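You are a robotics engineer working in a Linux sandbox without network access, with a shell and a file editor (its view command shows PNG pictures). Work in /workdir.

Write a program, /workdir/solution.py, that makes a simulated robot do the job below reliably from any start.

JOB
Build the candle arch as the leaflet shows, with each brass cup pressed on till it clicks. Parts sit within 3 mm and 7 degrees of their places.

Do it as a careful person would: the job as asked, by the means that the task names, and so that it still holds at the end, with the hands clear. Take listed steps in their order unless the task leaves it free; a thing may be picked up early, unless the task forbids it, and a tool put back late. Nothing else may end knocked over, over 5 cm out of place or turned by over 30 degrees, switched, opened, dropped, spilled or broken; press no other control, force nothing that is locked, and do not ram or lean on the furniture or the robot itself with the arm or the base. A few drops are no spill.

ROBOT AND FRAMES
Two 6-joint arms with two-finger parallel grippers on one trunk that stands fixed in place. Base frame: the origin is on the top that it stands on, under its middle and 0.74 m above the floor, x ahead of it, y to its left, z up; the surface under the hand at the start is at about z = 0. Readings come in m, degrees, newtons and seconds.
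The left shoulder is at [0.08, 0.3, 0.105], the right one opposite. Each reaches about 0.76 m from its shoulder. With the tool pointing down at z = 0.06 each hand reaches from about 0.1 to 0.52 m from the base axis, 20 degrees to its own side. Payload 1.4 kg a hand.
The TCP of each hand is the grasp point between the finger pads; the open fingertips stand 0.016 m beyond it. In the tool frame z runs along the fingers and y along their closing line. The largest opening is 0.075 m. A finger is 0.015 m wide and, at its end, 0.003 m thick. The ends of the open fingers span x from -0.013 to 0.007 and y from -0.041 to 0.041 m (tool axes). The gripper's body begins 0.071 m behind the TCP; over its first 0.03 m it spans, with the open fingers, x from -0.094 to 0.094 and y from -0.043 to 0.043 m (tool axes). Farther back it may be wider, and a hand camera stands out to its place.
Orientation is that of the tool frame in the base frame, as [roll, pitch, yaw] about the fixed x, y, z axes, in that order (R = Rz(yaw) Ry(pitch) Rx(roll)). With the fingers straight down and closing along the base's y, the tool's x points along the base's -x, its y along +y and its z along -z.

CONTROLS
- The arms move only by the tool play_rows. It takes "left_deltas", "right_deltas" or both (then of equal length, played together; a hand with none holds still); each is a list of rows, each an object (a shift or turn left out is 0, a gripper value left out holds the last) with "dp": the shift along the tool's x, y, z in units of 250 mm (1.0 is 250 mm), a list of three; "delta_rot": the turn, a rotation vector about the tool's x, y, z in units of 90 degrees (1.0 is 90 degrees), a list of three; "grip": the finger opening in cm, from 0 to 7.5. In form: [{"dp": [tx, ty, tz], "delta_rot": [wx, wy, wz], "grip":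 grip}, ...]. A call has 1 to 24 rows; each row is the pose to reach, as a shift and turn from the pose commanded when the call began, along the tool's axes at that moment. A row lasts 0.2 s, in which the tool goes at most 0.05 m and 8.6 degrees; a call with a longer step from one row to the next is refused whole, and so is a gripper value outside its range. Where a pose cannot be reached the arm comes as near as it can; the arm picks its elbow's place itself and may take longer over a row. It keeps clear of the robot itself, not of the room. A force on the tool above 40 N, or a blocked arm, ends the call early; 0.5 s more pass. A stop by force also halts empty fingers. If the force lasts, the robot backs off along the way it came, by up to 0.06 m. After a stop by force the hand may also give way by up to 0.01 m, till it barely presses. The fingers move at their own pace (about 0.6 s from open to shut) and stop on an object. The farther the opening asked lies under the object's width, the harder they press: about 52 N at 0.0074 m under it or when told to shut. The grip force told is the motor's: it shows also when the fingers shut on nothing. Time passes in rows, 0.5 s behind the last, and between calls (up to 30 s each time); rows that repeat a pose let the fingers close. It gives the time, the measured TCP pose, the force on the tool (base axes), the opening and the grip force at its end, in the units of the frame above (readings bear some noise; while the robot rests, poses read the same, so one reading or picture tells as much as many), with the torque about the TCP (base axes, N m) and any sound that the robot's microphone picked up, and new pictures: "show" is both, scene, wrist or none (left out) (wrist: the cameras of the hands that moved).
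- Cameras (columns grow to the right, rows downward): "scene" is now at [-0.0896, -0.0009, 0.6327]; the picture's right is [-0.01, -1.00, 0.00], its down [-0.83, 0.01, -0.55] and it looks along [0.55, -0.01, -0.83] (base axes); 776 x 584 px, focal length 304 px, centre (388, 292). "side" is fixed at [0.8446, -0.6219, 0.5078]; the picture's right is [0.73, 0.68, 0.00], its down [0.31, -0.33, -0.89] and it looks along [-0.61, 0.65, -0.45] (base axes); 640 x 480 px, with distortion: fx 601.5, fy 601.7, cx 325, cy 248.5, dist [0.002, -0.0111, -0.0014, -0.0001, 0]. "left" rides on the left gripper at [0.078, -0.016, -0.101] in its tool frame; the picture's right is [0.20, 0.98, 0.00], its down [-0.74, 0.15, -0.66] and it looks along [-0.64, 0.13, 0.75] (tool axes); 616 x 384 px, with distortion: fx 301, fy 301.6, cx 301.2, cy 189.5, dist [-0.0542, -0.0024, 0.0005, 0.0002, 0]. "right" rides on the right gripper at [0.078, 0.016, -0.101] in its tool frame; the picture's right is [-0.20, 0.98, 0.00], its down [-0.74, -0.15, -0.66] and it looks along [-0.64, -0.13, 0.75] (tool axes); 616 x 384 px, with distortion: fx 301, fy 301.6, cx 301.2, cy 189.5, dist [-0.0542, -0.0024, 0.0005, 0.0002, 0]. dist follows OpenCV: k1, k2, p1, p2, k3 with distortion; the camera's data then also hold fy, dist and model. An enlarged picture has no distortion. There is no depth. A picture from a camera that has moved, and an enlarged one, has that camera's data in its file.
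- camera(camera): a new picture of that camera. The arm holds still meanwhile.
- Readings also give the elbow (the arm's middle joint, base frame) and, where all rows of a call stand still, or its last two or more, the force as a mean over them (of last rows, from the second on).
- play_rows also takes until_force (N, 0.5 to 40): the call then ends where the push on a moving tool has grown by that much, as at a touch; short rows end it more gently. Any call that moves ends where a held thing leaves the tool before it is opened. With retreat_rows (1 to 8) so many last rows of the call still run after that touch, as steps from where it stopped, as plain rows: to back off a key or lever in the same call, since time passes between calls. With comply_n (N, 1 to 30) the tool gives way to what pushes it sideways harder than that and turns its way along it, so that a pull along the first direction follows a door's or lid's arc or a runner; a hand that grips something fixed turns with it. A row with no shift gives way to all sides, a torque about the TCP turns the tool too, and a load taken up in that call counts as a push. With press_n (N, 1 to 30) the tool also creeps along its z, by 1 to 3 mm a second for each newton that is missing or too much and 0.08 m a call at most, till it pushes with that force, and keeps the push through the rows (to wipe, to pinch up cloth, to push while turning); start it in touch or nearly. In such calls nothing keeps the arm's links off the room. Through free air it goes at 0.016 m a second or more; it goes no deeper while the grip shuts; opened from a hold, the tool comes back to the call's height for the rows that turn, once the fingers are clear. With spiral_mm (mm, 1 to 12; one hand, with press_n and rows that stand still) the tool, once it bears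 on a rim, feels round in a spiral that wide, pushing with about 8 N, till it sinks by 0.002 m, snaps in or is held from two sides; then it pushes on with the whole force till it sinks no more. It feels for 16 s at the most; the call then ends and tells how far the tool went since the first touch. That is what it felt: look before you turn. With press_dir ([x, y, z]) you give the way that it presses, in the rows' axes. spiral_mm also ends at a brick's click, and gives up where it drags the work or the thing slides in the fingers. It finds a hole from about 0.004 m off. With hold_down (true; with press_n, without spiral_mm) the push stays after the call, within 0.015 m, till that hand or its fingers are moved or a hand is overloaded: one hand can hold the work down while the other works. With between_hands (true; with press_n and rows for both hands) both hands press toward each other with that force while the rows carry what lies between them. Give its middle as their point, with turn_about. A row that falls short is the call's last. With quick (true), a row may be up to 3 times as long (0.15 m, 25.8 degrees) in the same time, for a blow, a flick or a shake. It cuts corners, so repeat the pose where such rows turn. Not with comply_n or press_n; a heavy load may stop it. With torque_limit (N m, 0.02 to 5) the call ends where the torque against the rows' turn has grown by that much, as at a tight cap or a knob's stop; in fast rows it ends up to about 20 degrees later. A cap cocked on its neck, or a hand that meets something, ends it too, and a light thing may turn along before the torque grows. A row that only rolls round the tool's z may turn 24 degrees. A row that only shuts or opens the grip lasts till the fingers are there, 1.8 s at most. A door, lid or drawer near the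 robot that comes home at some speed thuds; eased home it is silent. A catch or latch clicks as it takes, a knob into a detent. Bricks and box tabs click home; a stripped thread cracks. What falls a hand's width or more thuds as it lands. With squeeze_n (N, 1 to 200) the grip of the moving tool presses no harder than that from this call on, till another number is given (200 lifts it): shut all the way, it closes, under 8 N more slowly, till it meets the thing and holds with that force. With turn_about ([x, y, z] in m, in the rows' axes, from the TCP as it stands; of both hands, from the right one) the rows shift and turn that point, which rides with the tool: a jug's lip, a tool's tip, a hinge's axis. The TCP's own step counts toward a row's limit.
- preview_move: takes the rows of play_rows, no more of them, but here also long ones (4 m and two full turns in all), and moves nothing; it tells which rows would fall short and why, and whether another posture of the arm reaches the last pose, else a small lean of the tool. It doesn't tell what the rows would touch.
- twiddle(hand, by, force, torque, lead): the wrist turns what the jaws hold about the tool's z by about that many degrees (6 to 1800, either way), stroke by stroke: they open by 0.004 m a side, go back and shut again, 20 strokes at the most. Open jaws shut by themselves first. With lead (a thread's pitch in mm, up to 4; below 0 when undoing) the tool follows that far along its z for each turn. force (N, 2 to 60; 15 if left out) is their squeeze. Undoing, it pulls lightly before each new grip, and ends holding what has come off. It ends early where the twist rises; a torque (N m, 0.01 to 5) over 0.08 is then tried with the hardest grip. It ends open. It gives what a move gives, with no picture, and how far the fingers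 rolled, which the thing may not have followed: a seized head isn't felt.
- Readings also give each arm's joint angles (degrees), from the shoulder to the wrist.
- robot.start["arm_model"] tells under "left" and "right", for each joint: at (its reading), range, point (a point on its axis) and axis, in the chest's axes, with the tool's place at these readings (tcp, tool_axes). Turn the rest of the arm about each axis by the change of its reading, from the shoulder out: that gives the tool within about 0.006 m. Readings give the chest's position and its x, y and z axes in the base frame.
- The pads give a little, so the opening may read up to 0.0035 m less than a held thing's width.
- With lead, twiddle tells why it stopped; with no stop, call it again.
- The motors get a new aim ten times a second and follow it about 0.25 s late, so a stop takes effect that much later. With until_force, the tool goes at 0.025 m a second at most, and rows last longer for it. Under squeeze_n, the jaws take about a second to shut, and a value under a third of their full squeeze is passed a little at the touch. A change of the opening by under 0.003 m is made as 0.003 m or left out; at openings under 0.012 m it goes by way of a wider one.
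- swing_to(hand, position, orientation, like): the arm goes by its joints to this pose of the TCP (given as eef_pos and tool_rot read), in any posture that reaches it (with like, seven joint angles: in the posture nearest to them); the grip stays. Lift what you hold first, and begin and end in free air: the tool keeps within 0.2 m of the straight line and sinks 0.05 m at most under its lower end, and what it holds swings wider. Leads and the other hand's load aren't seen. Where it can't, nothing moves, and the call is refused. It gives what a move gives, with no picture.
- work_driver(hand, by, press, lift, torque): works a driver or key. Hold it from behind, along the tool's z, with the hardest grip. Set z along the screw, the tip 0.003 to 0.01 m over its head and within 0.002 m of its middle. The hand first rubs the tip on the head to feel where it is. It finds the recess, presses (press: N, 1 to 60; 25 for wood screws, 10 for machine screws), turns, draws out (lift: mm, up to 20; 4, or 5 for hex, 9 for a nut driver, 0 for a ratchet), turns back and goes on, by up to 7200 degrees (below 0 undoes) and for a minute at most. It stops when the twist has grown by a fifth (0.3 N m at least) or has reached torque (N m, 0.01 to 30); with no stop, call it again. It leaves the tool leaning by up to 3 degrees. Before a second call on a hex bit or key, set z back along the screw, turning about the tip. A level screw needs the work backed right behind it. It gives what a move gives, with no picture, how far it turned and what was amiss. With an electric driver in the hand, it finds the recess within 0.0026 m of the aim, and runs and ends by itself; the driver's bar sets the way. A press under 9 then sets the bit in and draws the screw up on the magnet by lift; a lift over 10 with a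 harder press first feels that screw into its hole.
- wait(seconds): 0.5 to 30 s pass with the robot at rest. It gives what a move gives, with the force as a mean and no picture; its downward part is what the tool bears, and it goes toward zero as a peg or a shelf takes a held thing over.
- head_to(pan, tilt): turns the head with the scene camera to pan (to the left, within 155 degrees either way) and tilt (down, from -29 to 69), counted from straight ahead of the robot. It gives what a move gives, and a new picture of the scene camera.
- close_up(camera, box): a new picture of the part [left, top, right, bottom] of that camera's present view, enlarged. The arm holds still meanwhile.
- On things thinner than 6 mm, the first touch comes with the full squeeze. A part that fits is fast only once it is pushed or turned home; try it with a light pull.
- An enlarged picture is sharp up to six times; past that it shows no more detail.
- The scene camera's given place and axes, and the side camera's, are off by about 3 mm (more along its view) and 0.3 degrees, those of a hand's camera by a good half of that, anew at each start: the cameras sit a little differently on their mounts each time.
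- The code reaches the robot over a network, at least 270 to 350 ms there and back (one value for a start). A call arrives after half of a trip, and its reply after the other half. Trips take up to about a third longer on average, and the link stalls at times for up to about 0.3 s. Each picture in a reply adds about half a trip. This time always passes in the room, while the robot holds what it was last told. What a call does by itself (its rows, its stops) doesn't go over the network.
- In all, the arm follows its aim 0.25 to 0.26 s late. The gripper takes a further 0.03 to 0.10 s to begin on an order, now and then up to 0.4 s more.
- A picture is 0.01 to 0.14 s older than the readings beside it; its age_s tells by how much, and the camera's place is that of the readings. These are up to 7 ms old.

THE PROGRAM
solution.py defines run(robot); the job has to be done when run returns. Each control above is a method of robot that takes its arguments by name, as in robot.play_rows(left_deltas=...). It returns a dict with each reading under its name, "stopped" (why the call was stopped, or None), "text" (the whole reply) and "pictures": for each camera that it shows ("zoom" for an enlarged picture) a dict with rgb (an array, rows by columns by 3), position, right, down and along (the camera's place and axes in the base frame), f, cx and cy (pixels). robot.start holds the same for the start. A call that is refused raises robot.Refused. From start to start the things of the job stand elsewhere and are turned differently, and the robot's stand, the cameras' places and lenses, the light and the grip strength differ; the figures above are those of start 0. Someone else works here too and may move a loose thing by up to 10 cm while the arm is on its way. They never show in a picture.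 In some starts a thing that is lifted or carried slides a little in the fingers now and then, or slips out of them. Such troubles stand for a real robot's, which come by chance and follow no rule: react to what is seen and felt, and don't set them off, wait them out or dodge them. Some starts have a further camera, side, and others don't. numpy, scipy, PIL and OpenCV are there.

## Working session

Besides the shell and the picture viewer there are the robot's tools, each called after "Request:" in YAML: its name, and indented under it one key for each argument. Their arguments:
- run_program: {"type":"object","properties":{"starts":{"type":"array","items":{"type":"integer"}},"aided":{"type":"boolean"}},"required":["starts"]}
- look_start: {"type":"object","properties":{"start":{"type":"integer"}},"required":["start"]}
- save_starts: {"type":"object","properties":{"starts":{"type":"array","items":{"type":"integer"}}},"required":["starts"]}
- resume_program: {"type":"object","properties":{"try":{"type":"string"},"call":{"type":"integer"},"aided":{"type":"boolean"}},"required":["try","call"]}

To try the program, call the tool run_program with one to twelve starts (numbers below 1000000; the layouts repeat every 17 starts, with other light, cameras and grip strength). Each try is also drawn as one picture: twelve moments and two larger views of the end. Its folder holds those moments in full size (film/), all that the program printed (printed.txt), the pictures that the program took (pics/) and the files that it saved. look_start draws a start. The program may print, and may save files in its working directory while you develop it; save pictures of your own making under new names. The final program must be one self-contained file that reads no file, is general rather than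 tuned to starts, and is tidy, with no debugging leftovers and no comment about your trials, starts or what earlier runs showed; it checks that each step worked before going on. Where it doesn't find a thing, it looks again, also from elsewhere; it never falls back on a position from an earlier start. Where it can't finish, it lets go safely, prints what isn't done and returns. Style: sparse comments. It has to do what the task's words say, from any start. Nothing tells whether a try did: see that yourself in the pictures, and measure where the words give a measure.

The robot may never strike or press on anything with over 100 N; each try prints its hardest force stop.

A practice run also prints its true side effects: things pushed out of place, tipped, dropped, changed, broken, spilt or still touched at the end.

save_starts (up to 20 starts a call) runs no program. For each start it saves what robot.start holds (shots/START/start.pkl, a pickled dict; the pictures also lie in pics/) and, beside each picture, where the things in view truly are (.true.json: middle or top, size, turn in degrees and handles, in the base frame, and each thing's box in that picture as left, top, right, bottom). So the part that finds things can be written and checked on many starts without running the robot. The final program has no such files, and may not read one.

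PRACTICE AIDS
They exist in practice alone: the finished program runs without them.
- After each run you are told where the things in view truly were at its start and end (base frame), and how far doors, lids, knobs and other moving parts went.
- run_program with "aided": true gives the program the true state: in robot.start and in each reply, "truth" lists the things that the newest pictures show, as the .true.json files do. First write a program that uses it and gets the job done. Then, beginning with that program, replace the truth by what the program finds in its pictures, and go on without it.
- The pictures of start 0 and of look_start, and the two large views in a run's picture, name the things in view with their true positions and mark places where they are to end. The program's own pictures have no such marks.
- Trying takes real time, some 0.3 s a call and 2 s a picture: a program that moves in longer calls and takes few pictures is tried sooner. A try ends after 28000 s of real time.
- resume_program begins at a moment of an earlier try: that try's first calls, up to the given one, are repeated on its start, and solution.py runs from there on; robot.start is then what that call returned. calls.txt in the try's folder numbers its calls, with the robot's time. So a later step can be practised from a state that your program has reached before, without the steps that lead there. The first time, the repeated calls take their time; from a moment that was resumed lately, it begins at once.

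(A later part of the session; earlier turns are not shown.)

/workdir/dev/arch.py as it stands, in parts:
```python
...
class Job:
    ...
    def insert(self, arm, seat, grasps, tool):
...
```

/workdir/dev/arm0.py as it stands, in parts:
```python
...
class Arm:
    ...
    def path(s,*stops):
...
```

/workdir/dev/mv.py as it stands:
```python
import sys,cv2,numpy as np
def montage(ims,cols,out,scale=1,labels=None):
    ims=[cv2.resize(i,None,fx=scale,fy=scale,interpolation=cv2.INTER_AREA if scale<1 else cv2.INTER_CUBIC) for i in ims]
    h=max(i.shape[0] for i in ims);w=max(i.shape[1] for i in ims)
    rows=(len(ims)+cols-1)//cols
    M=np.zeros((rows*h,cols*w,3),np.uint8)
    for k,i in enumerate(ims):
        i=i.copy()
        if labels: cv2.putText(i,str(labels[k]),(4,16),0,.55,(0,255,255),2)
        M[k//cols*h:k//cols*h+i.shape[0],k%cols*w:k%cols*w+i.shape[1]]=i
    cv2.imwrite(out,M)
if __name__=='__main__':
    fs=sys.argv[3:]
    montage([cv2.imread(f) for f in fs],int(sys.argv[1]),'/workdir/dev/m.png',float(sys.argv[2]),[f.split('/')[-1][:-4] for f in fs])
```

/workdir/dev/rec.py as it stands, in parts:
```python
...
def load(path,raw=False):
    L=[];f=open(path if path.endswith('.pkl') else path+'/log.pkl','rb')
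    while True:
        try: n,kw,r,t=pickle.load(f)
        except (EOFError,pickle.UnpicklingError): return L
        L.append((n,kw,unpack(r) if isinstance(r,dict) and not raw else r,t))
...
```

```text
  left 0.53 0.0 [-0.1 -0.1  0.1  0.6 -0.   0. ] foot [1.3 0.4]
plan right 79 cost 20.0 relay
    travel right 0 [36. 39.] 36.0 -5.0
    [fit083 call 667]
pick candle [190.8  25.2   9.9] moved [ 1.1  0.7 -0.1] share 0.93 50 q [70. -7. 35. 30. -4.  7.]
  gap 18.0 miss [-0.7 -0.  -0.2] force [-0.8 -0.2  1.3]
    travel right 24 [12. 40.] 12.0 4.1
  hold tight 0.89 32.0 [-0.  -0.3 -0.3  0.  -0.3  0. ] wide 0.89 32.0 [-0.1 -0.3 -0.4  0.  -0.3  0. ]
    [fit084 call 674]
put down [ 1.1  0.1  0.1  0.1 -0.  -0.2] [ 108. -160.   10.] 90 [-0.3  0.9  0.2]
plan right 63 cost 3.6 direct
    travel right 4 [38. 40.] 38.0 -3.9
    [fit085 call 680]
pick candle [ 149.7 -160.2   10.1] moved [-0.3 -0.2  0.1] share 0.86 50 q [29. 14. 22. 79. 14. 27.]
  gap 18.6 miss [ 0.5  0.  -0.4] force [ 0.2 -0.5 -0.4]
    travel right 21 [40. 15.] 15.0 3.7
  hold tight 0.5 17.0 [-0.1 -0.3 -0.  -0.1  0.3  0. ] wide 0.54 18.0 [-1.8 -0.2  0.4 -0.  -1.2  0. ]
    [fit086 call 687]
insert candle share 0.51 0.57 0.0 hold [-0.1 -0.3 -0.  -0.1  0.3  0. ] foot [0.6 0.3] owner [ 0.1 -0.1] q [ 57. -14.  25.  18.   1.  -0.]
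  above [-2.  -0.3 19.8]
  down False [-3.7 -3.1 -0.8] [ 0.9 -1.   1.4]
  press 15 [-3.7 -4.7 -5. ] [-2.6 -4.3 12.4]
  eased [-4.4 -5.4 -0.2] [ 0.6 -0.7  1.4]
    [fit087 call 695]
  left 0.49 0.0 [ 0.1 -0.  -1.1 -0.1  1.2  0. ] foot [-0.3 -0.4]
    travel right 32 [36. 40.] 36.0 -5.8
fixture foot [2.12 0.84 2.11]
fixture wood tray [1.94 0.63 0.64 1.94 0.98]
fixture candle tray [2.9  2.9  0.65]
fixture leaflet 1.52
fixture basket 1.31
review star [311.  79.  43.] 0.52 34
review heart [381.  21.  38.] 0.79 22
review heart [242. 137.  38.] 0.82 59
review short column [375. -32.  39.] 0.63 26
review short column [191. 123.  39.] 0.7 27
review medium column [329.   7.  51.] 0.77 40
review medium column [237.  84.  51.] 0.72 37
review tall column [283.  45.  64.] 0.8 47
review cup [374. -32.  73.] 0.63 68
review cup [190. 123.  72.] 0.66 110
review cup [329.   7.  97.] 0.59 71
review cup [237.  84.  97.] 0.65 74
review cup [283.  45. 122.] 0.57 84
review candle [374. -31. 112.] 0.78 50
review candle [190. 123. 111.] 0.89 68
review candle [329.   7. 136.] 0.81 45
review candle [238.  85. 136.] 0.82 50
review candle [285.  46. 161.] 0.84 50
    [fit088 call 701]
search: missing [] looks at []
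The candle arch is built.

start 112: the program ran to its end; ended at 843 s after 334 calls; force stops 0; side effects: none; picture: runs/013_start112/film.png
truly, at the start (base frame, m): candle arch foot middle [0.291, -0.01, 0.014], turned -125.0 degrees; short column middle [0.273, 0.422, 0.027], turned 79.0 degrees; medium column middle [0.405, 0.129, 0.011], turned 65.0 degrees; tall column middle [0.34, 0.295, 0.06], turned -90.0 degrees; medium column middle [0.369, 0.404, 0.047], turned 62.0 degrees; short column middle [0.418, 0.207, 0.035], turned -32.0 degrees; wooden heart middle [0.272, 0.375, 0.034], turned -90.0 degrees; wooden star middle [0.272, 0.295, 0.039], turned -90.0 degrees; wooden heart middle [0.272, 0.215, 0.034], turned -90.0 degrees; arch candle middle [0.41, -0.239, 0.052], turned -90.0 degrees; arch candle middle [0.41, -0.287, 0.052], turned -90.0 degrees; arch candle middle [0.41, -0.335, 0.052], turned -90.0 degrees; arch candle middle [0.41, -0.383, 0.052], turned -90.0 degrees; arch candle middle [0.41, -0.431, 0.052], turned -90.0 degrees; brass candle cup middle [0.227, -0.213, 0.017], turned 138.0 degrees; brass candle cup middle [0.217, -0.335, 0.014], turned 38.0 degrees
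truly, at the end (base frame, m): candle arch foot middle [0.291, -0.01, 0.014], turned -125.0 degrees; short column middle [0.374, 0.078, 0.039], turned 13.0 degrees; medium column middle [0.405, 0.129, 0.011], turned 65.0 degrees; tall column middle [0.34, 0.295, 0.06], turned -90.0 degrees; medium column middle [0.174, 0.295, 0.011], turned 1.0 degrees; short column middle [0.236, -0.117, 0.039], turned -81.0 degrees; wooden heart middle [0.218, -0.068, 0.04], turned 55.0 degrees; wooden star middle [0.269, 0.006, 0.045], turned -125.0 degrees; wooden heart middle [0.321, 0.079, 0.04], turned -125.0 degrees; arch candle middle [0.41, -0.239, 0.052], turned -90.0 degrees; arch candle middle [0.41, -0.287, 0.052], turned -90.0 degrees; arch candle middle [0.41, -0.335, 0.052], turned -90.0 degrees; arch candle middle [0.41, -0.383, 0.052], turned -90.0 degrees; arch candle middle [0.41, -0.431, 0.052], turned -90.0 degrees; brass candle cup middle [0.227, -0.213, 0.017], turned 138.0 degrees; brass candle cup middle [0.217, -0.335, 0.014], turned 38.0 degrees
re wood tray [2.18 2.18 1.07 0.6  0.68]
fixture candle tray [2.77 2.78 0.83]
fixture leaflet 1.53
fixture basket 1.25
review tall column [339. 293.  60.] 0.89 92
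review candle [ 408. -241.   50.] 0.81 100
review candle [ 408. -289.   50.] 0.74 69
review candle [ 407. -337.   50.] 0.74 50
review candle [ 407. -385.   50.] 0.76 50
review candle [ 407. -433.   50.] 0.69 50
review cup [ 214. -337.   14.] 0.63 116
review cup [ 332. -248.   22.] 0.67 215
review cup [ 332. -380.   22.] 0.68 109
review cup [ 162. -429.   14.] 0.64 121
review cup [ 225. -215.   17.] 0.71 248
review medium column [404. 128.   9.] 0.66 96
review star [268.   4.  43.] 0.8 67
review heart [320.  77.  38.] 0.8 67
review heart [216. -70.  38.] 0.82 70
review short column [372.  76.  39.] 0.81 64
review short column [ 234. -119.   39.] 0.86 104
    [fit043 call 330]
    fit medium column [171.8 302.6  10.9] 90 -90 0.63 0.53 0
    fit medium column [171.9 293.3  11.1] 90 91 0.78 0.73 0
    fit medium column [166.4 294.5  23.6] 51 -109 0.66 0.58 2.7
    fit medium column [162.2 288.   34.2] 133 68 0.64 0.57 0
    fit medium column [164.7 296.8  27.5] 43 -117 0.56 0.47 2.7
    fit medium column [161.4 290.9  35.6] 138 63 0.54 0.46 0
   BEST medium column [171.9 293.3  11.1] 90 [(np.float64(0.73), np.float64(70.2), 90), (np.float64(0.53), np.float64(51.4), 90), (np.float64(0.57), np.float64(38.8), 133), (np.float64(0.46), np.float64(29.1), 138)] 6
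search: missing [] looks at [[172.0, 293.0, 11.0]]
    fit medium column [171.8 302.6  10.9] 90 -90 0.64 0.54 0
    fit medium column [171.9 293.3  11.1] 90 91 0.78 0.73 0
    fit medium column [165.  287.2  27.2] 42 -118 0.59 0.51 3.2
    fit medium column [161.1 282.5  37.1] 138 63 0.56 0.49 0
    fit medium column [163.5 284.4  30.6] 40 -120 0.56 0.49 0.5
    fit medium column [159.6 280.3  40.8] 139 62 0.55 0.49 0
   BEST medium column [171.9 293.3  11.1] 90 [(np.float64(0.73), np.float64(69.3), 90), (np.float64(0.54), np.float64(51.6), 90), (np.float64(0.49), np.float64(30.2), 138), (np.float64(0.49), np.float64(29.7), 40)] 6
search: missing [] looks at []
plan left 59 cost 2.8 direct
    travel left 5 [40. 32.] 32.0 8.7
    [fit044 call 332]
pick medium column [171.1 291.9  11.4] moved [-0.8 -1.5  0.3] share 0.72 107 q [ 64.  11.  41.  76. -17. -18.]
Trying again, since the fingers met something on the way to the medium column.
Not done: medium column, medium column, tall column, cup, cup, cup, cup, cup, candle, candle, candle, candle, candle

start 113: the program ran to its end; ended at 1371 s after 627 calls; force stops 0; side effects: none; picture: runs/013_start113/film.png
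truly, at the start (base frame, m): candle arch foot middle [0.298, 0.219, 0.014], turned 134.0 degrees; short column middle [0.369, 0.605, 0.035], turned 71.0 degrees; medium column middle [0.384, 0.469, 0.047], turned -3.0 degrees; tall column middle [0.341, 0.541, 0.06], turned -96.0 degrees; medium column middle [0.391, 0.427, 0.047], turned 41.0 degrees; short column middle [0.401, 0.65, 0.035], turned 83.0 degrees; wooden heart middle [0.282, 0.628, 0.034], turned -96.0 degrees; wooden star middle [0.274, 0.548, 0.039], turned -96.0 degrees; wooden heart middle [0.265, 0.469, 0.034], turned -96.0 degrees; arch candle middle [0.4, 0.031, 0.052], turned -86.0 degrees; arch candle middle [0.403, -0.017, 0.052], turned -86.0 degrees; arch candle middle [0.407, -0.065, 0.052], turned -86.0 degrees; arch candle middle [0.411, -0.113, 0.052], turned -86.0 degrees; arch candle middle [0.415, -0.16, 0.052], turned -86.0 degrees; brass candle cup middle [0.259, 0.006, 0.022], turned -86.0 degrees; brass candle cup middle [0.091, -0.076, 0.014], turned 120.0 degrees
truly, at the end (base frame, m): candle arch foot middle [0.298, 0.219, 0.014], turned 134.0 degrees; short column middle [0.37, 0.121, 0.039], turned -12.0 degrees; medium column middle [0.328, 0.164, 0.051], turned -95.0 degrees; tall column middle [0.286, 0.208, 0.064], turned -166.0 degrees; medium column middle [0.244, 0.251, 0.051], turned 6.0 degrees; short column middle [0.202, 0.293, 0.039], turned 56.0 degrees; wooden heart middle [0.381, 0.174, 0.04], turned 134.0 degrees; wooden star middle [0.317, 0.238, 0.045], turned 135.0 degrees; wooden heart middle [0.255, 0.303, 0.04], turned 134.0 degrees; arch candle middle [0.401, 0.032, 0.052], turned -85.0 degrees; arch candle middle [0.405, -0.016, 0.052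], turned -85.0 degrees; arch candle middle [0.409, -0.064, 0.052], turned -85.0 degrees; arch candle middle [0.413, -0.111, 0.052], turned -85.0 degrees; arch candle middle [0.418, -0.159, 0.052], turned -86.0 degrees; brass candle cup middle [0.37, 0.121, 0.072], turned -62.0 degrees; brass candle cup middle [0.229, 0.165, 0.017], turned -61.0 degrees
] 114 157 0.5 0.5 0
    fit cup [227.9 163.3  21.4] 176 -138 0.24 0.24 0
    fit cup [225.4 166.9  16.1] 42 -1 0.33 0.33 0
    fit cup [226.7 166.2  14.8] 70 59 0.32 0.32 4.0
    fit cup [228.7 165.   18.2] 90 163 0.35 0.35 0.2
    fit cup [222.7 160.9  24.2] 112 156 0.48 0.48 0
   BEST cup [226.7 165.7  18.9] 114 [(np.float64(0.5), np.float64(34.8), 114), (np.float64(0.48), np.float64(32.4), 112), (np.float64(0.58), np.float64(30.8), 108), (np.float64(0.36), np.float64(13.1), 31)] 26
search: missing [] looks at [[227.0, 166.0, 19.0]]
    travel left 0 [40. 40.] 40.0 -6.9
    travel left 5 [40. 40.] 40.0 -9.5
    fit cup [226.9 163.5  18. ] 48 -172 0.32 0.32 0
    fit cup [227.1 163.1  17.2] 47 -175 0.33 0.33 0
    fit cup [227.5 161.6  15. ] 47 170 0.31 0.31 1.1
    fit cup [225.9 161.5  21.6] 90 157 0.3 0.3 0
    fit cup [228.1 161.   17.6] 67 179 0.32 0.32 1.0
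    fit cup [224.5 160.4  20.5] 60 -153 0.3 0.3 0
    fit cup [226.9 163.   17.1] 46 -176 0.32 0.32 0
    fit cup [225.3 160.3  17.8] 58 126 0.3 0.3 0
    fit cup [229.4 161.6  15.8] 88 -172 0.27 0.27 2.8
    fit cup [227.1 159.6  17.8] 90 160 0.31 0.31 0.7
    fit cup [227.4 160.1  17. ] 90 163 0.33 0.33 1.5
    fit cup [226.4 161.   19.8] 89 158 0.3 0.3 0
    fit cup [226.5 161.3  17.4] 44 173 0.32 0.32 0
    fit cup [229.9 163.8  11.7] 35 -172 0.29 0.29 3.5
    fit cup [227.1 159.5  11.7] 53 116 0.32 0.32 5.3
    fit cup [226.5 162.7  17.8] 46 -177 0.33 0.33 0
    fit cup [225.4 160.5  19. ] 31 -180 0.29 0.29 0
    fit cup [227.3 164.3  19.6] 92 174 0.29 0.29 0
    fit cup [225.4 161.6  20.8] 87 156 0.29 0.29 0
    fit cup [222.5 163.8  14.9] 35 -173 0.29 0.29 0.4
    fit cup [227.3 161.8  13.8] 83 154 0.33 0.33 5.0
    fit cup [224.3 160.8  19.4] 113 158 0.46 0.46 0
    fit cup [224.7 165.   22. ] 109 160 0.44 0.44 0
    fit cup [226.1 165.6  21. ] 59 -164 0.33 0.33 0
    fit cup [225.2 163.3  24.9] 90 164 0.34 0.34 0
    fit cup [227.4 162.3  15.6] 46 176 0.33 0.33 0.3
   BEST cup [224.3 160.8  19.4] 113 [(np.float64(0.46), np.float64(47.8), 113), (np.float64(0.44), np.float64(42.5), 109), (np.float64(0.33), np.float64(14.0), 47), (np.float64(0.34), np.float64(13.9), 90)] 26
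search: missing [] looks at []
plan left 0 cost 5.5 direct
    travel left 0 [40. 19.] 13.0 13.0
    [fit069 call 627]
pick cup [226.7 159.8  20.1] moved [ 2.4 -1.   0.7] share 0.25 121 q [-62. -56.  67.  40.  25. -33.]
Trying again, since the cup is not where it was.
Not done: cup, candle, candle, candle, candle, candle

start 115: the program crashed; ended at 0 s after 1 calls; force stops 0; side effects: none; picture: runs/013_start115/film.png
truly, at the start (base frame, m): candle arch foot middle [0.348, -0.025, 0.014], turned -103.0 degrees; short column middle [0.39, 0.302, 0.035], turned -128.0 degrees; medium column middle [0.49, 0.444, 0.011], turned -14.0 degrees; tall column middle [0.332, 0.3, 0.06], turned -92.0 degrees; medium column middle [0.32, 0.46, 0.011], turned 177.0 degrees; short column middle [0.296, 0.164, 0.027], turned 6.0 degrees; wooden heart middle [0.267, 0.382, 0.034], turned -92.0 degrees; wooden star middle [0.264, 0.302, 0.039], turned -92.0 degrees; wooden heart middle [0.26, 0.223, 0.034], turned -92.0 degrees; arch candle middle [0.405, -0.231, 0.052], turned -87.0 degrees; arch candle middle [0.408, -0.279, 0.052], turned -87.0 degrees; arch candle middle [0.41, -0.327, 0.052], turned -87.0 degrees; arch candle middle [0.412, -0.375, 0.052], turned -87.0 degrees; arch candle middle [0.415, -0.423, 0.052], turned -87.0 degrees; brass candle cup middle [0.236, -0.23, 0.022], turned 68.0 degrees; brass candle cup middle [0.156, -0.318, 0.014], turned -33.0 degrees
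truly, at the end (base frame, m): candle arch foot middle [0.348, -0.025, 0.014], turned -103.0 degrees; short column middle [0.39, 0.302, 0.035], turned -128.0 degrees; medium column middle [0.49, 0.444, 0.011], turned -14.0 degrees; tall column middle [0.332, 0.3, 0.06], turned -92.0 degrees; medium column middle [0.32, 0.46, 0.011], turned 177.0 degrees; short column middle [0.296, 0.164, 0.027], turned 6.0 degrees; wooden heart middle [0.267, 0.382, 0.034], turned -92.0 degrees; wooden star middle [0.264, 0.302, 0.039], turned -92.0 degrees; wooden heart middle [0.26, 0.223, 0.034], turned -92.0 degrees; arch candle middle [0.405, -0.231, 0.052], turned -87.0 degrees; arch candle middle [0.408, -0.279, 0.052], turned -87.0 degrees; arch candle middle [0.41, -0.327, 0.052], turned -87.0 degrees; arch candle middle [0.412, -0.375, 0.052], turned -87.0 degrees; arch candle middle [0.415, -0.423, 0.052], turned -87.0 degrees; brass candle cup middle [0.236, -0.23, 0.022], turned 68.0 degrees; brass candle cup middle [0.156, -0.318, 0.014], turned -33.0 degrees
Traceback (most recent call last):
  File "/workdir/dev/arch.py", line 693, in play
    self.reading = self.robot.play_rows(**{f'{self.hand}_deltas': self.rows(goals[k:k + 24], push)}, **options)
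                   ~~~~~~~~~~~~~~~~~~~~^^^^^^^^^^^^^^^^^^^^^^^^^^^^^^^^^^^^^^^^^^^^^^^^^^^^^^^^^^^^^^^^^^^^^^^^
  File "/workdir/dev/rec.py", line 17, in call
    try: r=getattr(s._r,n)(**kw)
           ~~~~~~~~~~~~~~~^^^^^^
Refused: 7.5200000000000005 is not a number from 0 to 7.5

During handling of the above exception, another exception occurred:

Traceback (most recent call last):
  File "solution.py", line 6, in run
    arch.run(rec.Dev(robot))
    ~~~~~~~~^^^^^^^^^^^^^^^^
  File "/workdir/dev/arch.py", line 1479, in run
    Job(robot).build()
    ~~~~~~~~~~~~~~~~^^
  File "/workdir/dev/arch.py", line 1461, in build
    self.survey()
    ~~~~~~~~~~~^^
  File "/workdir/dev/arch.py", line 1224, in survey
    arm.play(arm.paced(legs(arm.goal, overhead(arm.goal), arm.parked, arm.parked)))
    ~~~~~~~~^^^^^^^^^^^^^^^^^^^^^^^^^^^^^^^^^^^^^^^^^^^^^^^^^^^^^^^^^^^^^^^^^^^^^^^
  File "/workdir/dev/arch.py", line 696, in play
    raise Trouble(f'a move was refused: {why}')
arch.Trouble: a move was refused: 7.5200000000000005 is not a number from 0 to 7.5

start 117: the program ran to its end; ended at 1223 s after 528 calls; force stops 0; side effects: arch cup0 is still touched; picture: runs/013_start117/film.png
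truly, at the start (base frame, m): candle arch foot middle [0.293, -0.167, 0.014], turned -74.0 degrees; short column middle [0.456, 0.274, 0.027], turned -54.0 degrees; medium column middle [0.389, 0.092, 0.047], turned 124.0 degrees; tall column middle [0.34, 0.145, 0.06], turned -90.0 degrees; medium column middle [0.413, 0.235, 0.047], turned 130.0 degrees; short column middle [0.226, 0.262, 0.027], turned -47.0 degrees; wooden heart middle [0.272, 0.225, 0.034], turned -90.0 degrees; wooden star middle [0.272, 0.145, 0.039], turned -90.0 degrees; wooden heart middle [0.272, 0.065, 0.034], turned -90.0 degrees; arch candle middle [0.414, -0.39, 0.052], turned -90.0 degrees; arch candle middle [0.413, -0.438, 0.052], turned -90.0 degrees; arch candle middle [0.413, -0.486, 0.052], turned -90.0 degrees; arch candle middle [0.413, -0.534, 0.052], turned -90.0 degrees; arch candle middle [0.413, -0.582, 0.052], turned -90.0 degrees; brass candle cup middle [0.253, -0.395, 0.022], turned -157.0 degrees; brass candle cup middle [0.261, -0.468, 0.022], turned -60.0 degrees
truly, at the end (base frame, m): candle arch foot middle [0.294, -0.167, 0.014], turned -73.0 degrees; short column middle [0.276, -0.047, 0.039], turned -114.0 degrees; medium column middle [0.328, -0.22, 0.051], turned 89.0 degrees; tall column middle [0.311, -0.162, 0.064], turned -123.0 degrees; medium column middle [0.293, -0.105, 0.051], turned 76.0 degrees; short column middle [0.354, -0.282, 0.039], turned -94.0 degrees; wooden heart middle [0.295, -0.261, 0.04], turned 107.0 degrees; wooden star middle [0.269, -0.175, 0.045], turned -73.0 degrees; wooden heart middle [0.242, -0.089, 0.04], turned -73.0 degrees; arch candle middle [0.414, -0.39, 0.052], turned -90.0 degrees; arch candle middle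 [0.413, -0.438, 0.052], turned -90.0 degrees; arch candle middle [0.413, -0.486, 0.052], turned -90.0 degrees; arch candle middle [0.413, -0.534, 0.052], turned -90.0 degrees; arch candle middle [0.413, -0.582, 0.052], turned -90.0 degrees; brass candle cup middle [0.345, -0.278, 0.118], turned -124.0 degrees; brass candle cup middle [0.276, -0.047, 0.072], turned 40.0 degrees
ht 5 [40. 23.] 23.0 5.7
    [fit069 call 496]
pick cup [149.7 -99.8  13.2] moved [ 0.2 -0.6 -0.3] share 0.54 124 q [ 69. -10.  36.  54.  -1.  -1.]
  gap 24.3 miss [-0.1  0.  -0.3] force [-0.4  0.6  2.7]
    travel right 35 [40. 24.] 24.0 2.7
  hold tight 0.48 46.0 [ 0.5 -0.2  0.5 -0.1  0.1  0. ] wide 0.48 45.0 [ 0.5 -0.2  0.6 -0.1  1.9  0. ]
    [fit070 call 503]
insert cup share 0.48 0.06 0.73 hold [ 0.4 -0.2  0.6 -0.1  0.2  0. ] foot [0.4 0.6] owner [ 0.1 -0.9] q [ 5.  3.  9. 68. -2. -2.]
Trying again, since the short column is not where it was.
plan right 19 cost 0.2 relay
    travel right 35 [40. 40.] 40.0 -7.6
  hold tight 0.65 62.0 [-0.3  0.1  0.9 -0.2 -1.9  0. ] wide 0.66 63.0 [-0.7  0.1  1.2 -0.3 -5.   0. ]
    [fit071 call 508]
put down [ 0.2 -1.9  1.2  0.2  0.  -0.1] [ 150. -100.   -0.] 0 [-0.1 -0.5 -0.5]
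    travel right 32 [22. 40.] 22.0 5.6
fixture foot [2.17 2.15 0.59]
fixture wood tray [1.96 1.97 1.   0.45 0.49]
fixture candle tray [2.68 2.71 0.37]
fixture leaflet 1.66
fixture basket 1.15
review candle [ 415. -387.   50.] 0.74 50
review candle [ 415. -435.   50.] 0.72 50
review candle [ 415. -483.   50.] 0.73 50
review candle [ 415. -531.   50.] 0.73 50
review candle [ 415. -579.   50.] 0.6 50
review cup [ 149. -456.   13.] 0.62 13
review cup [ 335. -549.   22.] 0.7 111
review star [ 270. -173.   43.] 0.78 142
review heart [244. -86.  38.] 0.89 68
review heart [ 296. -259.   38.] 0.83 115
review short column [276. -45.  39.] 0.59 24
review short column [ 346. -274.   39.] 0.38 94
review medium column [ 293. -102.   51.] 0.8 83
review medium column [ 329. -217.   51.] 0.77 163
review tall column [ 311. -160.   64.] 0.75 181
review cup [276. -45.  72.] 0.69 115
review cup [ 179. -192.   13.] 0.64 237
review cup [ 151. -101.   13.] 0.67 125
    [fit072 call 518]
search: missing [] looks at []
plan right 19 cost 0.6 direct
    travel right 5 [40. 23.] 23.0 5.6
    [fit073 call 521]
pick cup [ 150.7 -101.3   13.3] moved [ 0.1 -0.7 -0.2] share 0.53 124 q [ 69. -11.  36.  54.  -1.  -1.]
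  gap 24.2 miss [1.1 0.  0.7] force [1.3 1.6 1.6]
    travel right 35 [40. 24.] 24.0 2.7
  hold tight 0.53 53.0 [ 0.7 -0.1  1.3 -0.2 -0.1  0. ] wide 0.52 50.0 [ 2.3 -0.2 -1.4 -0.1  5.4  0. ]
    [fit074 call 528]
insert cup share 0.53 0.07 0.74 hold [ 0.6 -0.1  1.4 -0.1 -0.1  0. ] foot [0.  0.6] owner [ 0.3 -1.3] q [ 6.  3.  9. 68. -2. -1.]
Trying again, since the short column is not where it was.
Not done: cup, cup, cup, cup, candle, candle, candle, candle, candle
```

```bash
cd /workdir
cat > solution.py <<'E'
import sys,builtins
sys.path.insert(0,'/workdir/dev')
import arch,rec,numpy as np
np.set_printoptions(suppress=True,linewidth=200,legacy='1.25')
def run(robot):
    dev=rec.Dev(robot);f=open('dbg.txt','w',buffering=1)
    def log(*a):
        builtins.print(f'c{dev.n}',*a,file=f)
        if str(a[0]).startswith(('Trying','Not done','The candle')): builtins.print(f'c{dev.n}',*a)
    arch.print=log
    arch.run(dev)
E
for s in 102 104 105 106 108 109 110 112 113 117; do echo "== $s"; grep -n -E "Trying|!! [^s]|!! None|put down" runs/013_start$s/printed.txt | cut -c1-170 | awk '{k=$0; sub(/^[0-9]+:/,"",k); if (k!=p) print; p=k}' | head -14; done
```

```text
== 102
132:Trying again, since the star is not where it was.
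339:  !! thud stopped in row 7 (left hand): the force on the tool changed by as much as was asked; the commanded pose now lies on the row's line, as far along as the tool
357:Trying again, since the short column is not where it was.
362:put down [ 1.1  2.1 -0.3  0.1 -0.1  0.1] [230. -60.   0.] 0 [ 0.2 -1.4  0.6]
544:put down [-0.3 -0.8  7.1  0.2 -0.3 -0.3] [150. 120.   0.] 0 [-0.3  0.   0.9]
569:put down [ 0.6  3.   0.8  0.7  0.4 -0.3] [ 150. -120.    0.] 0 [ 0.1 -0.2  0.5]
633:Trying again, since a pose is out of reach.
638:put down [-0.3  0.6 -3.4 -0.2  0.2  0. ] [170. -80.   0.] 0 [-0.3  0.1  1.3]
719:Trying again, since the fingers missed the cup.
== 104
176:put down [-0.7  0.6 -0.1 -0.3  0.2  0.2] [210. 313.  11.] 90 [-0.6  0.1  0.9]
181:Trying again, since the fingers met something on the way to the short column.
270:Trying again, since the short column is not where it was.
503:Trying again, since a pose is out of reach.
508:put down [ 0.8 -0.6  2.8 -0.2  0.  -0.3] [150.  80.   0.] 0 [-1.5 -2.1 -1.1]
564:Trying again, since a pose is out of reach.
569:put down [-0.8 -0.9  2.4  0.  -0.1  0.3] [150.  80.   0.] 0 [ 0.2 -0.1  0.5]
627:Trying again, since the cup does not go in.
632:put down [-0.4  1.2  1.   0.   0.1  0.4] [150.  80.   0.] 0 [-0.7  0.9  1.4]
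663:  !! None stopped in row 1 (right hand): the force on the tool passed its limit at 40 N (the readings are from after the stop); the commanded pose is now the measured
664:Trying again, since the right arm was stopped: stopped in row 1 (right hand): the force on the tool passed its limit at 40 N (the readings are from after the stop); t
== 105
266:Trying again, since the short column is not where it was.
271:put down [ 0.4 -1.4  1.4 -0.1  0.1  0.1] [ 230. -100.    0.] 0 [-0.1 -0.5  0.4]
307:Trying again, since the short column is not where it was.
312:put down [ 0.4  1.4  0.4 -0.1 -0.2  0.2] [ 230. -100.    0.] 0 [ 0.8 -0.5  0.3]
348:Trying again, since the short column is not where it was.
353:put down [-1.   0.3  0.3 -0.3  0.2  0.2] [ 230. -100.    0.] 0 [ 0.4 -0.5  0.7]
389:Trying again, since the short column is not where it was.
394:put down [ 0.7  0.2  0.2  0.  -0.1  0. ] [ 230. -100.    0.] 0 [0.6 0.8 0.3]
430:Trying again, since the short column is not where it was.
435:put down [-0.2 -0.7  0.8  0.1  0.5  0. ] [ 230. -100.    0.] 0 [0.3 1.6 2.1]
471:Trying again, since the short column is not where it was.
476:put down [-0.1 -0.1  0.2 -0.1 -0.2  0.1] [ 230. -100.    0.] 0 [0.3 0.5 1.2]
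512:Trying again, since the short column is not where it was.
517:put down [ 0.6 -0.2  1.   0.1 -0.1 -0. ] [ 230. -100.    0.] 0 [-0.3  0.3  0.3]
== 106
121:Trying again, since the star does not go in.
126:put down [ 0.   2.1 -1.2  0.4  0.   0.4] [290. 120.  -0.] 0 [-1.1  0.2 -0.2]
311:Trying again, since the short column is not where it was.
316:put down [0.2 0.4 0.2 0.  0.1 0.1] [ 390. -100.    0.] 0 [-1.9 -1.  -0.7]
352:Trying again, since the short column is not where it was.
357:put down [ 1.6  1.3 -0.4  0.1 -0.1 -0.1] [ 390. -100.    0.] 0 [-0.4 -0.6  0.7]
393:Trying again, since the short column is not where it was.
398:put down [-1.1  0.8 -0.1  0.  -0.2 -0.1] [ 390. -100.    0.] 0 [ 0.5 -0.4  1.3]
434:Trying again, since the short column is not where it was.
439:put down [-0.2  1.2  0.2 -0.   0.   0.1] [ 390. -100.    0.] 0 [-0.3 -1.   0.5]
475:Trying again, since the short column is not where it was.
480:put down [ 0.1  0.4 -0.2  0.1 -0.2 -0. ] [ 390. -100.    0.] 0 [-1.7 -0.8  0.3]
516:Trying again, since the short column is not where it was.
521:put down [-0.3  0.  -0.2  0.1 -0.2 -0. ] [ 390. -100.    0.] 0 [-1.3 -0.4 -1.6]
== 108
238:Trying again, since the heart does not sit right.
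294:put down [-1.5 -1.3 -1.  -0.4  0.4  0.2] [230. -60.   0.] 0 [-1.1  0.2  0.5]
346:Trying again, since the foot is not where it was.
351:put down [-0.   3.7  2.   0.6 -0.2  0.1] [170. 200.   0.] 0 [ 0.5 -1.6 -0.1]
395:Trying again, since the short column is not where it was.
564:Trying again, since the fingers missed the cup.
954:  !! thud stopped in row 6 (right hand): the force on the tool changed by as much as was asked; the commanded pose now lies on the row's line, as far along as the too
971:Trying again, since the tall column is not where it was.
== 109
196:put down [ 2.5  1.7 -0.   0.  -0.1 -0.3] [170. 321.  11.] 90 [-0.4 -0.2 -0.6]
303:  !! None stopped in row 5 (left hand): the force on the tool passed its limit at 79 N (the readings are from after the stop); the commanded pose is now the measured 
357:Trying again, since the tall column is not where it was.
362:put down [-1.7 -0.8 -0.3  0.1 -0.2 -0.4] [170.   0.  -0.] 0 [ 0.9 -0.1  0.2]
442:Trying again, since there is no way to bring a tall column to its place.
== 110
146:Trying again, since the foot is not where it was.
151:put down [ 0.2 -0.3 -1.6 -0.2  0.2  0.1] [170.  -0.   0.] 0 [-0.2  0.2  0.9]
371:Trying again, since the cup is not where it was.
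376:put down [ 0.9  0.2  0.1  0.1 -0.  -0.1] [170.   0.   0.] 0 [-1.1 -1.4 -0.2]
474:Trying again, since the candle does not go in.
479:put down [-0.3  1.  -5.3 -0.2  0.3 -0. ] [170.   0.   0.] 0 [0.3 0.4 1.8]
672:Trying again, since the candle does not go in.
677:put down [ 0.5 -1.  -5.8 -0.4 -0.1  0. ] [170.   0.   0.] 0 [ 0.3 -0.6  1.8]
766:Trying again, since the candle is not where it was.
844:put down [ 0.2 -0.3  1.1 -0.   0.1  0.1] [ 280. -110.   10.] 90 [-0.8  1.2 -0.8]
850:Trying again, since the candle is not where it was.
921:put down [ 1.1  0.1  0.1  0.1 -0.  -0.2] [ 108. -160.   10.] 90 [-0.3  0.9  0.2]
== 112
253:Trying again, since the medium column is not where it was.
414:put down [-2.2 -3.4 12.2 -1.7  1.   0.1] [170. 339.  11.] 90 [-1.7  4.  11.8]
419:Trying again, since the medium column is not where it was.
773:Trying again, since the fingers met something on the way to the medium column.
930:Trying again, since the medium column is not where it was.
993:Trying again, since the fingers met something on the way to the medium column.
== 113
99:Trying again, since the star is not where it was.
314:Trying again, since the foot is not where it was.
319:put down [ 0.9  0.7  0.6  0.  -0.2  0.2] [350. 340.   0.] 0 [ 0.1 -0.1  1.9]
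462:Trying again, since the cup does not go in.
467:put down [ 1.   0.9  1.7 -0.   0.2  0.1] [330. 340.   0.] 0 [-0.3  0.   1.4]
520:  !! None stopped in row 6 (left hand): the held thing left the tool; the commanded pose is now the measured one
521:Trying again, since the cup left the fingers.
702:Trying again, since a cup cannot be found.
828:Trying again, since the cup is not where it was.
917:Trying again, since the fingers missed the cup.
1062:Trying again, since a cup cannot be found.
1437:Trying again, since the cup is not where it was.
== 117
275:Trying again, since the short column is not where it was.
280:put down [-0.5  0.1  1.4 -0.2 -0.2  0. ] [ 150. -100.    0.] 0 [0.6 0.2 1.1]
333:Trying again, since the short column is not where it was.
338:put down [-0.6  0.1  1.3 -0.2  0.   0.3] [ 150. -120.   -0.] 0 [0.7 0.5 2.3]
369:Trying again, since the cup is not where it was.
419:Trying again, since the short column is not where it was.
424:put down [-0.9 -0.5  1.5  0.  -0.1  0.2] [ 150. -100.   -0.] 0 [ 0.8 -0.3  2.3]
460:Trying again, since the short column is not where it was.
465:put down [ 0.3 -0.3  2.8 -0.2 -0.3  0.4] [ 150. -100.   -0.] 0 [-0.4  1.3  1.1]
501:Trying again, since the short column is not where it was.
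506:put down [ 0.  -0.6  1.4  0.1 -0.   0.2] [ 150. -100.   -0.] 0 [0.5 0.7 1. ]
542:Trying again, since the short column is not where it was.
547:put down [-0.7  0.2  1.3 -0.  -0.   0.4] [ 150. -100.   -0.] 0 [1.  0.4 2.2]
583:Trying again, since the short column is not where it was.
```

```bash
cd /workdir && f=runs/013_start102/printed.txt; sed -n '122,134p;326,362p' $f | grep -v -E "travel|^review|^fixture" | cut -c1-190; ls runs/013_start102 | head -8; grep -n -i -E "moved|slip|slid" runs/013_start102/calls.txt | head
```

```text
    fit medium column [326.7 196.4  28.9] 54 -90 0.84 0.83 0
    fit medium column [325.9 191.9  32.8] 132 81 0.54 0.5 0
    fit medium column [326.5 200.9  25.9] 44 -111 0.41 0.35 6.2
    fit medium column [327.3 195.1  28.9] 135 75 0.45 0.39 0.0
   BEST medium column [326.7 196.4  28.9] 54 [(np.float64(0.83), np.float64(233.2), 54), (np.float64(0.5), np.float64(102.4), 132), (np.float64(0.39), np.float64(61.2), 135), (np.float64(0.3
search: missing [] looks at []
plan left 48 cost 1.4 direct
    [fit001 call 45]
pick star [271.4 349.2  39. ] moved [1.4 0.  0. ] share 0.31 108 q [ 15. -13.  30.  70.   9. -77.]
Trying again, since the star is not where it was.
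  eased [ 1.5 -0.1 -0.6] [-0.4  0.   1.6]
    [fit027 call 209]
  left 0.69 0.61 [ 0.1 -0.  -0.6  0.2 -0.2  0. ] foot [-0.5  0.2]
plan left 25 cost 1.5 direct
    [fit028 call 211]
pick cup [ 278.7 -189.9   22.6] moved [-0.2 -2.3  0.1] share 0.63 116 q [-66.  37. -22.  44.   0.  -2.]
  gap 24.4 miss [ 0.2 -0.   0.1] force [-1.   1.4 -0.6]
  hold tight 0.58 62.0 [ 0.3  0.  -0.2  0.1 -0.6  0. ] wide 0.58 61.0 [ 0.5  0.1 -0.3  0.2 -0.7  0. ]
    [fit029 call 218]
insert cup share 0.59 0.8 0.55 hold [ 0.3  0.  -0.2  0.2 -0.6  0. ] foot [ 1.4 -0.9] owner [ 1.4 -1.1] q [-27.  -6.  20.  45.  -3.   4.]
  above [-0.4 -0.3  9.8]
  !! thud stopped in row 7 (left hand): the force on the tool changed by as much as was asked; the commanded pose now lies on the row's line, as far along as the tool got
  down True [0.4 0.5 1.4] [-0.4  0.  -0.8]
  press 15 [ 1.  -1.1 -1.3] [-0.1  1.5 12.2]
  !! snap None
  press 23 [-0.1 -0.7 -4.3] [-1.3  1.3 17.9]
  eased [2.5 0.7 0.2] [ 1.2 -0.4 -0.6]
    [fit030 call 226]
  left 0.63 0.0 [ 0.1 -0.  -1.8 -0.   1.3  0. ] foot [ 2.2 -0.1]
plan right 21 cost 0.7 direct
    [fit031 call 231]
pick cup [ 342.9 -233.2   22.4] moved [-0.1  0.1 -0.2] share 0.56 122 q [13.  2. 24. 53. -3.  3.]
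  gap 24.4 miss [-0.5  0.  -0.5] force [-0.8 -0.3 -0.5]
  hold tight 0.62 59.0 [ 0.4 -0.1 -0.7 -0.1  0.4  0. ] wide 0.6 56.0 [-1.1  0.   1.4 -0.1 -5.1  0. ]
    [fit032 call 238]
insert cup share 0.6 0.01 0.55 hold [ 0.3 -0.1 -0.6  0.   0.9  0. ] foot [-1.3  1.7] owner [ 0.  -0.2] q [ 32.  23. -14.  71.  -3.   4.]
Trying again, since the short column is not where it was.
plan right 21 cost 0.3 relay
  hold tight 0.62 59.0 [-0.3  0.1  0.5 -0.1  0.   0. ] wide 0.62 58.0 [-0.7  0.1  0.9 -0.   0.7  0. ]
    [fit033 call 243]
put down [ 1.1  2.1 -0.3  0.1 -0.1  0.1] [230. -60.   0.] 0 [ 0.2 -1.4  0.6]
calls.txt
film
film.png
fit001_c45.jpg
fit002_c55.jpg
fit003_c62.jpg
fit004_c70.jpg
fit005_c78.jpg
```

```bash
cd /workdir && cat > dev/tr.py <<'E'
# when did things truly move (aided runs): python3 dev/tr.py RUN
from tools import *
L=load(sys.argv[1],raw=True);last={}
for i,(n,k,r,t) in enumerate(L):
    if isinstance(r,dict) and r.get('truth'):
        if len(sys.argv)>2 and i==int(sys.argv[2]):
            for x in r['truth']: print(x)
E
python3 dev/tr.py runs/013_start102 0 | cut -c1-260 | head -30
```

```text
{'name': 'candle arch foot', 'centre': [0.35, 0.021, 0.014], 'size': [0.31, 0.09, 0.028], 'yaw': -85.0, 'tilt': 0, 'foot_top_z': [0.0, 0.028]}
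{'name': 'short column', 'centre': [0.396, 0.473, 0.027], 'size': [0.022, 0.021, 0.054], 'yaw': 143.0, 'tilt': 0, 'foot_top_z': [0.0, 0.054]}
{'name': 'medium column', 'centre': [0.328, 0.192, 0.029], 'size': [0.022, 0.021, 0.078], 'yaw': 3.0, 'tilt': 54, 'foot_top_z': [-0.003, 0.062]}
{'name': 'tall column', 'centre': [0.34, 0.345, 0.06], 'size': [0.022, 0.021, 0.104], 'yaw': -90.0, 'tilt': 0, 'foot_top_z': [0.008, 0.112]}
{'name': 'medium column', 'centre': [0.367, 0.265, 0.047], 'size': [0.022, 0.021, 0.078], 'yaw': 146.0, 'tilt': 0, 'foot_top_z': [0.008, 0.087]}
{'name': 'short column', 'centre': [0.239, 0.215, 0.027], 'size': [0.022, 0.021, 0.054], 'yaw': 50.0, 'tilt': 0, 'foot_top_z': [0.0, 0.054]}
{'name': 'wooden heart', 'centre': [0.272, 0.425, 0.034], 'size': [0.042, 0.012, 0.052], 'yaw': -90.0, 'tilt': 0, 'foot_top_z': [0.008, 0.06]}
{'name': 'wooden star', 'centre': [0.272, 0.345, 0.039], 'size': [0.046, 0.012, 0.062], 'yaw': -90.0, 'tilt': 0, 'foot_top_z': [0.008, 0.07]}
{'name': 'wooden heart', 'centre': [0.272, 0.265, 0.034], 'size': [0.042, 0.012, 0.052], 'yaw': -90.0, 'tilt': 0, 'foot_top_z': [0.008, 0.06]}
{'name': 'arch candle', 'centre': [0.422, -0.187, 0.052], 'size': [0.02, 0.02, 0.088], 'yaw': -93.0, 'tilt': 0, 'foot_top_z': [0.008, 0.096]}
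{'name': 'arch candle', 'centre': [0.419, -0.235, 0.052], 'size': [0.02, 0.02, 0.088], 'yaw': -93.0, 'tilt': 0, 'foot_top_z': [0.008, 0.096]}
{'name': 'arch candle', 'centre': [0.417, -0.283, 0.052], 'size': [0.02, 0.02, 0.088], 'yaw': -93.0, 'tilt': 0, 'foot_top_z': [0.008, 0.096]}
{'name': 'arch candle', 'centre': [0.414, -0.331, 0.052], 'size': [0.02, 0.02, 0.088], 'yaw': -93.0, 'tilt': 0, 'foot_top_z': [0.008, 0.096]}
{'name': 'arch candle', 'centre': [0.412, -0.379, 0.052], 'size': [0.02, 0.02, 0.088], 'yaw': -93.0, 'tilt': 0, 'foot_top_z': [0.008, 0.096]}
{'name': 'brass candle cup', 'centre': [0.279, -0.194, 0.022], 'size': [0.04, 0.039, 0.027], 'yaw': -93.0, 'tilt': 0, 'foot_top_z': [0.008, 0.035]}
{'name': 'brass candle cup', 'centre': [0.16, -0.371, 0.014], 'size': [0.04, 0.039, 0.027], 'yaw': -97.0, 'tilt': 0, 'foot_top_z': [0.0, 0.027]}
```

```bash
cd /workdir && cat > dev/sh.py <<'E'
# python3 dev/sh.py RUN fitN [RUN fitN ...] -> dev/m.png  (RUN like 013_start102)
import sys,glob,cv2,numpy as np
a=sys.argv[1:];ims=[]
for r,n in zip(a[::2],a[1::2]):
    for k in n.split(','):
        f=glob.glob(f'/workdir/runs/{r}/fit{int(k):03d}_*')[0];im=cv2.imread(f);im=cv2.resize(im,(924,576),interpolation=cv2.INTER_AREA)
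        cv2.putText(im,r+' '+f.split('/')[-1],(5,18),0,.6,(0,0,255),2);ims.append(im)
if len(ims)%2 and len(ims)>1: ims.append(ims[0]*0)
cv2.imwrite('/workdir/dev/m.png',np.vstack([np.hstack(ims[i:i+2]) for i in range(0,len(ims),2)]))
E
python3 dev/sh.py 013_start102 1,29,32 013_start105 77
```

```text
(no output)
```

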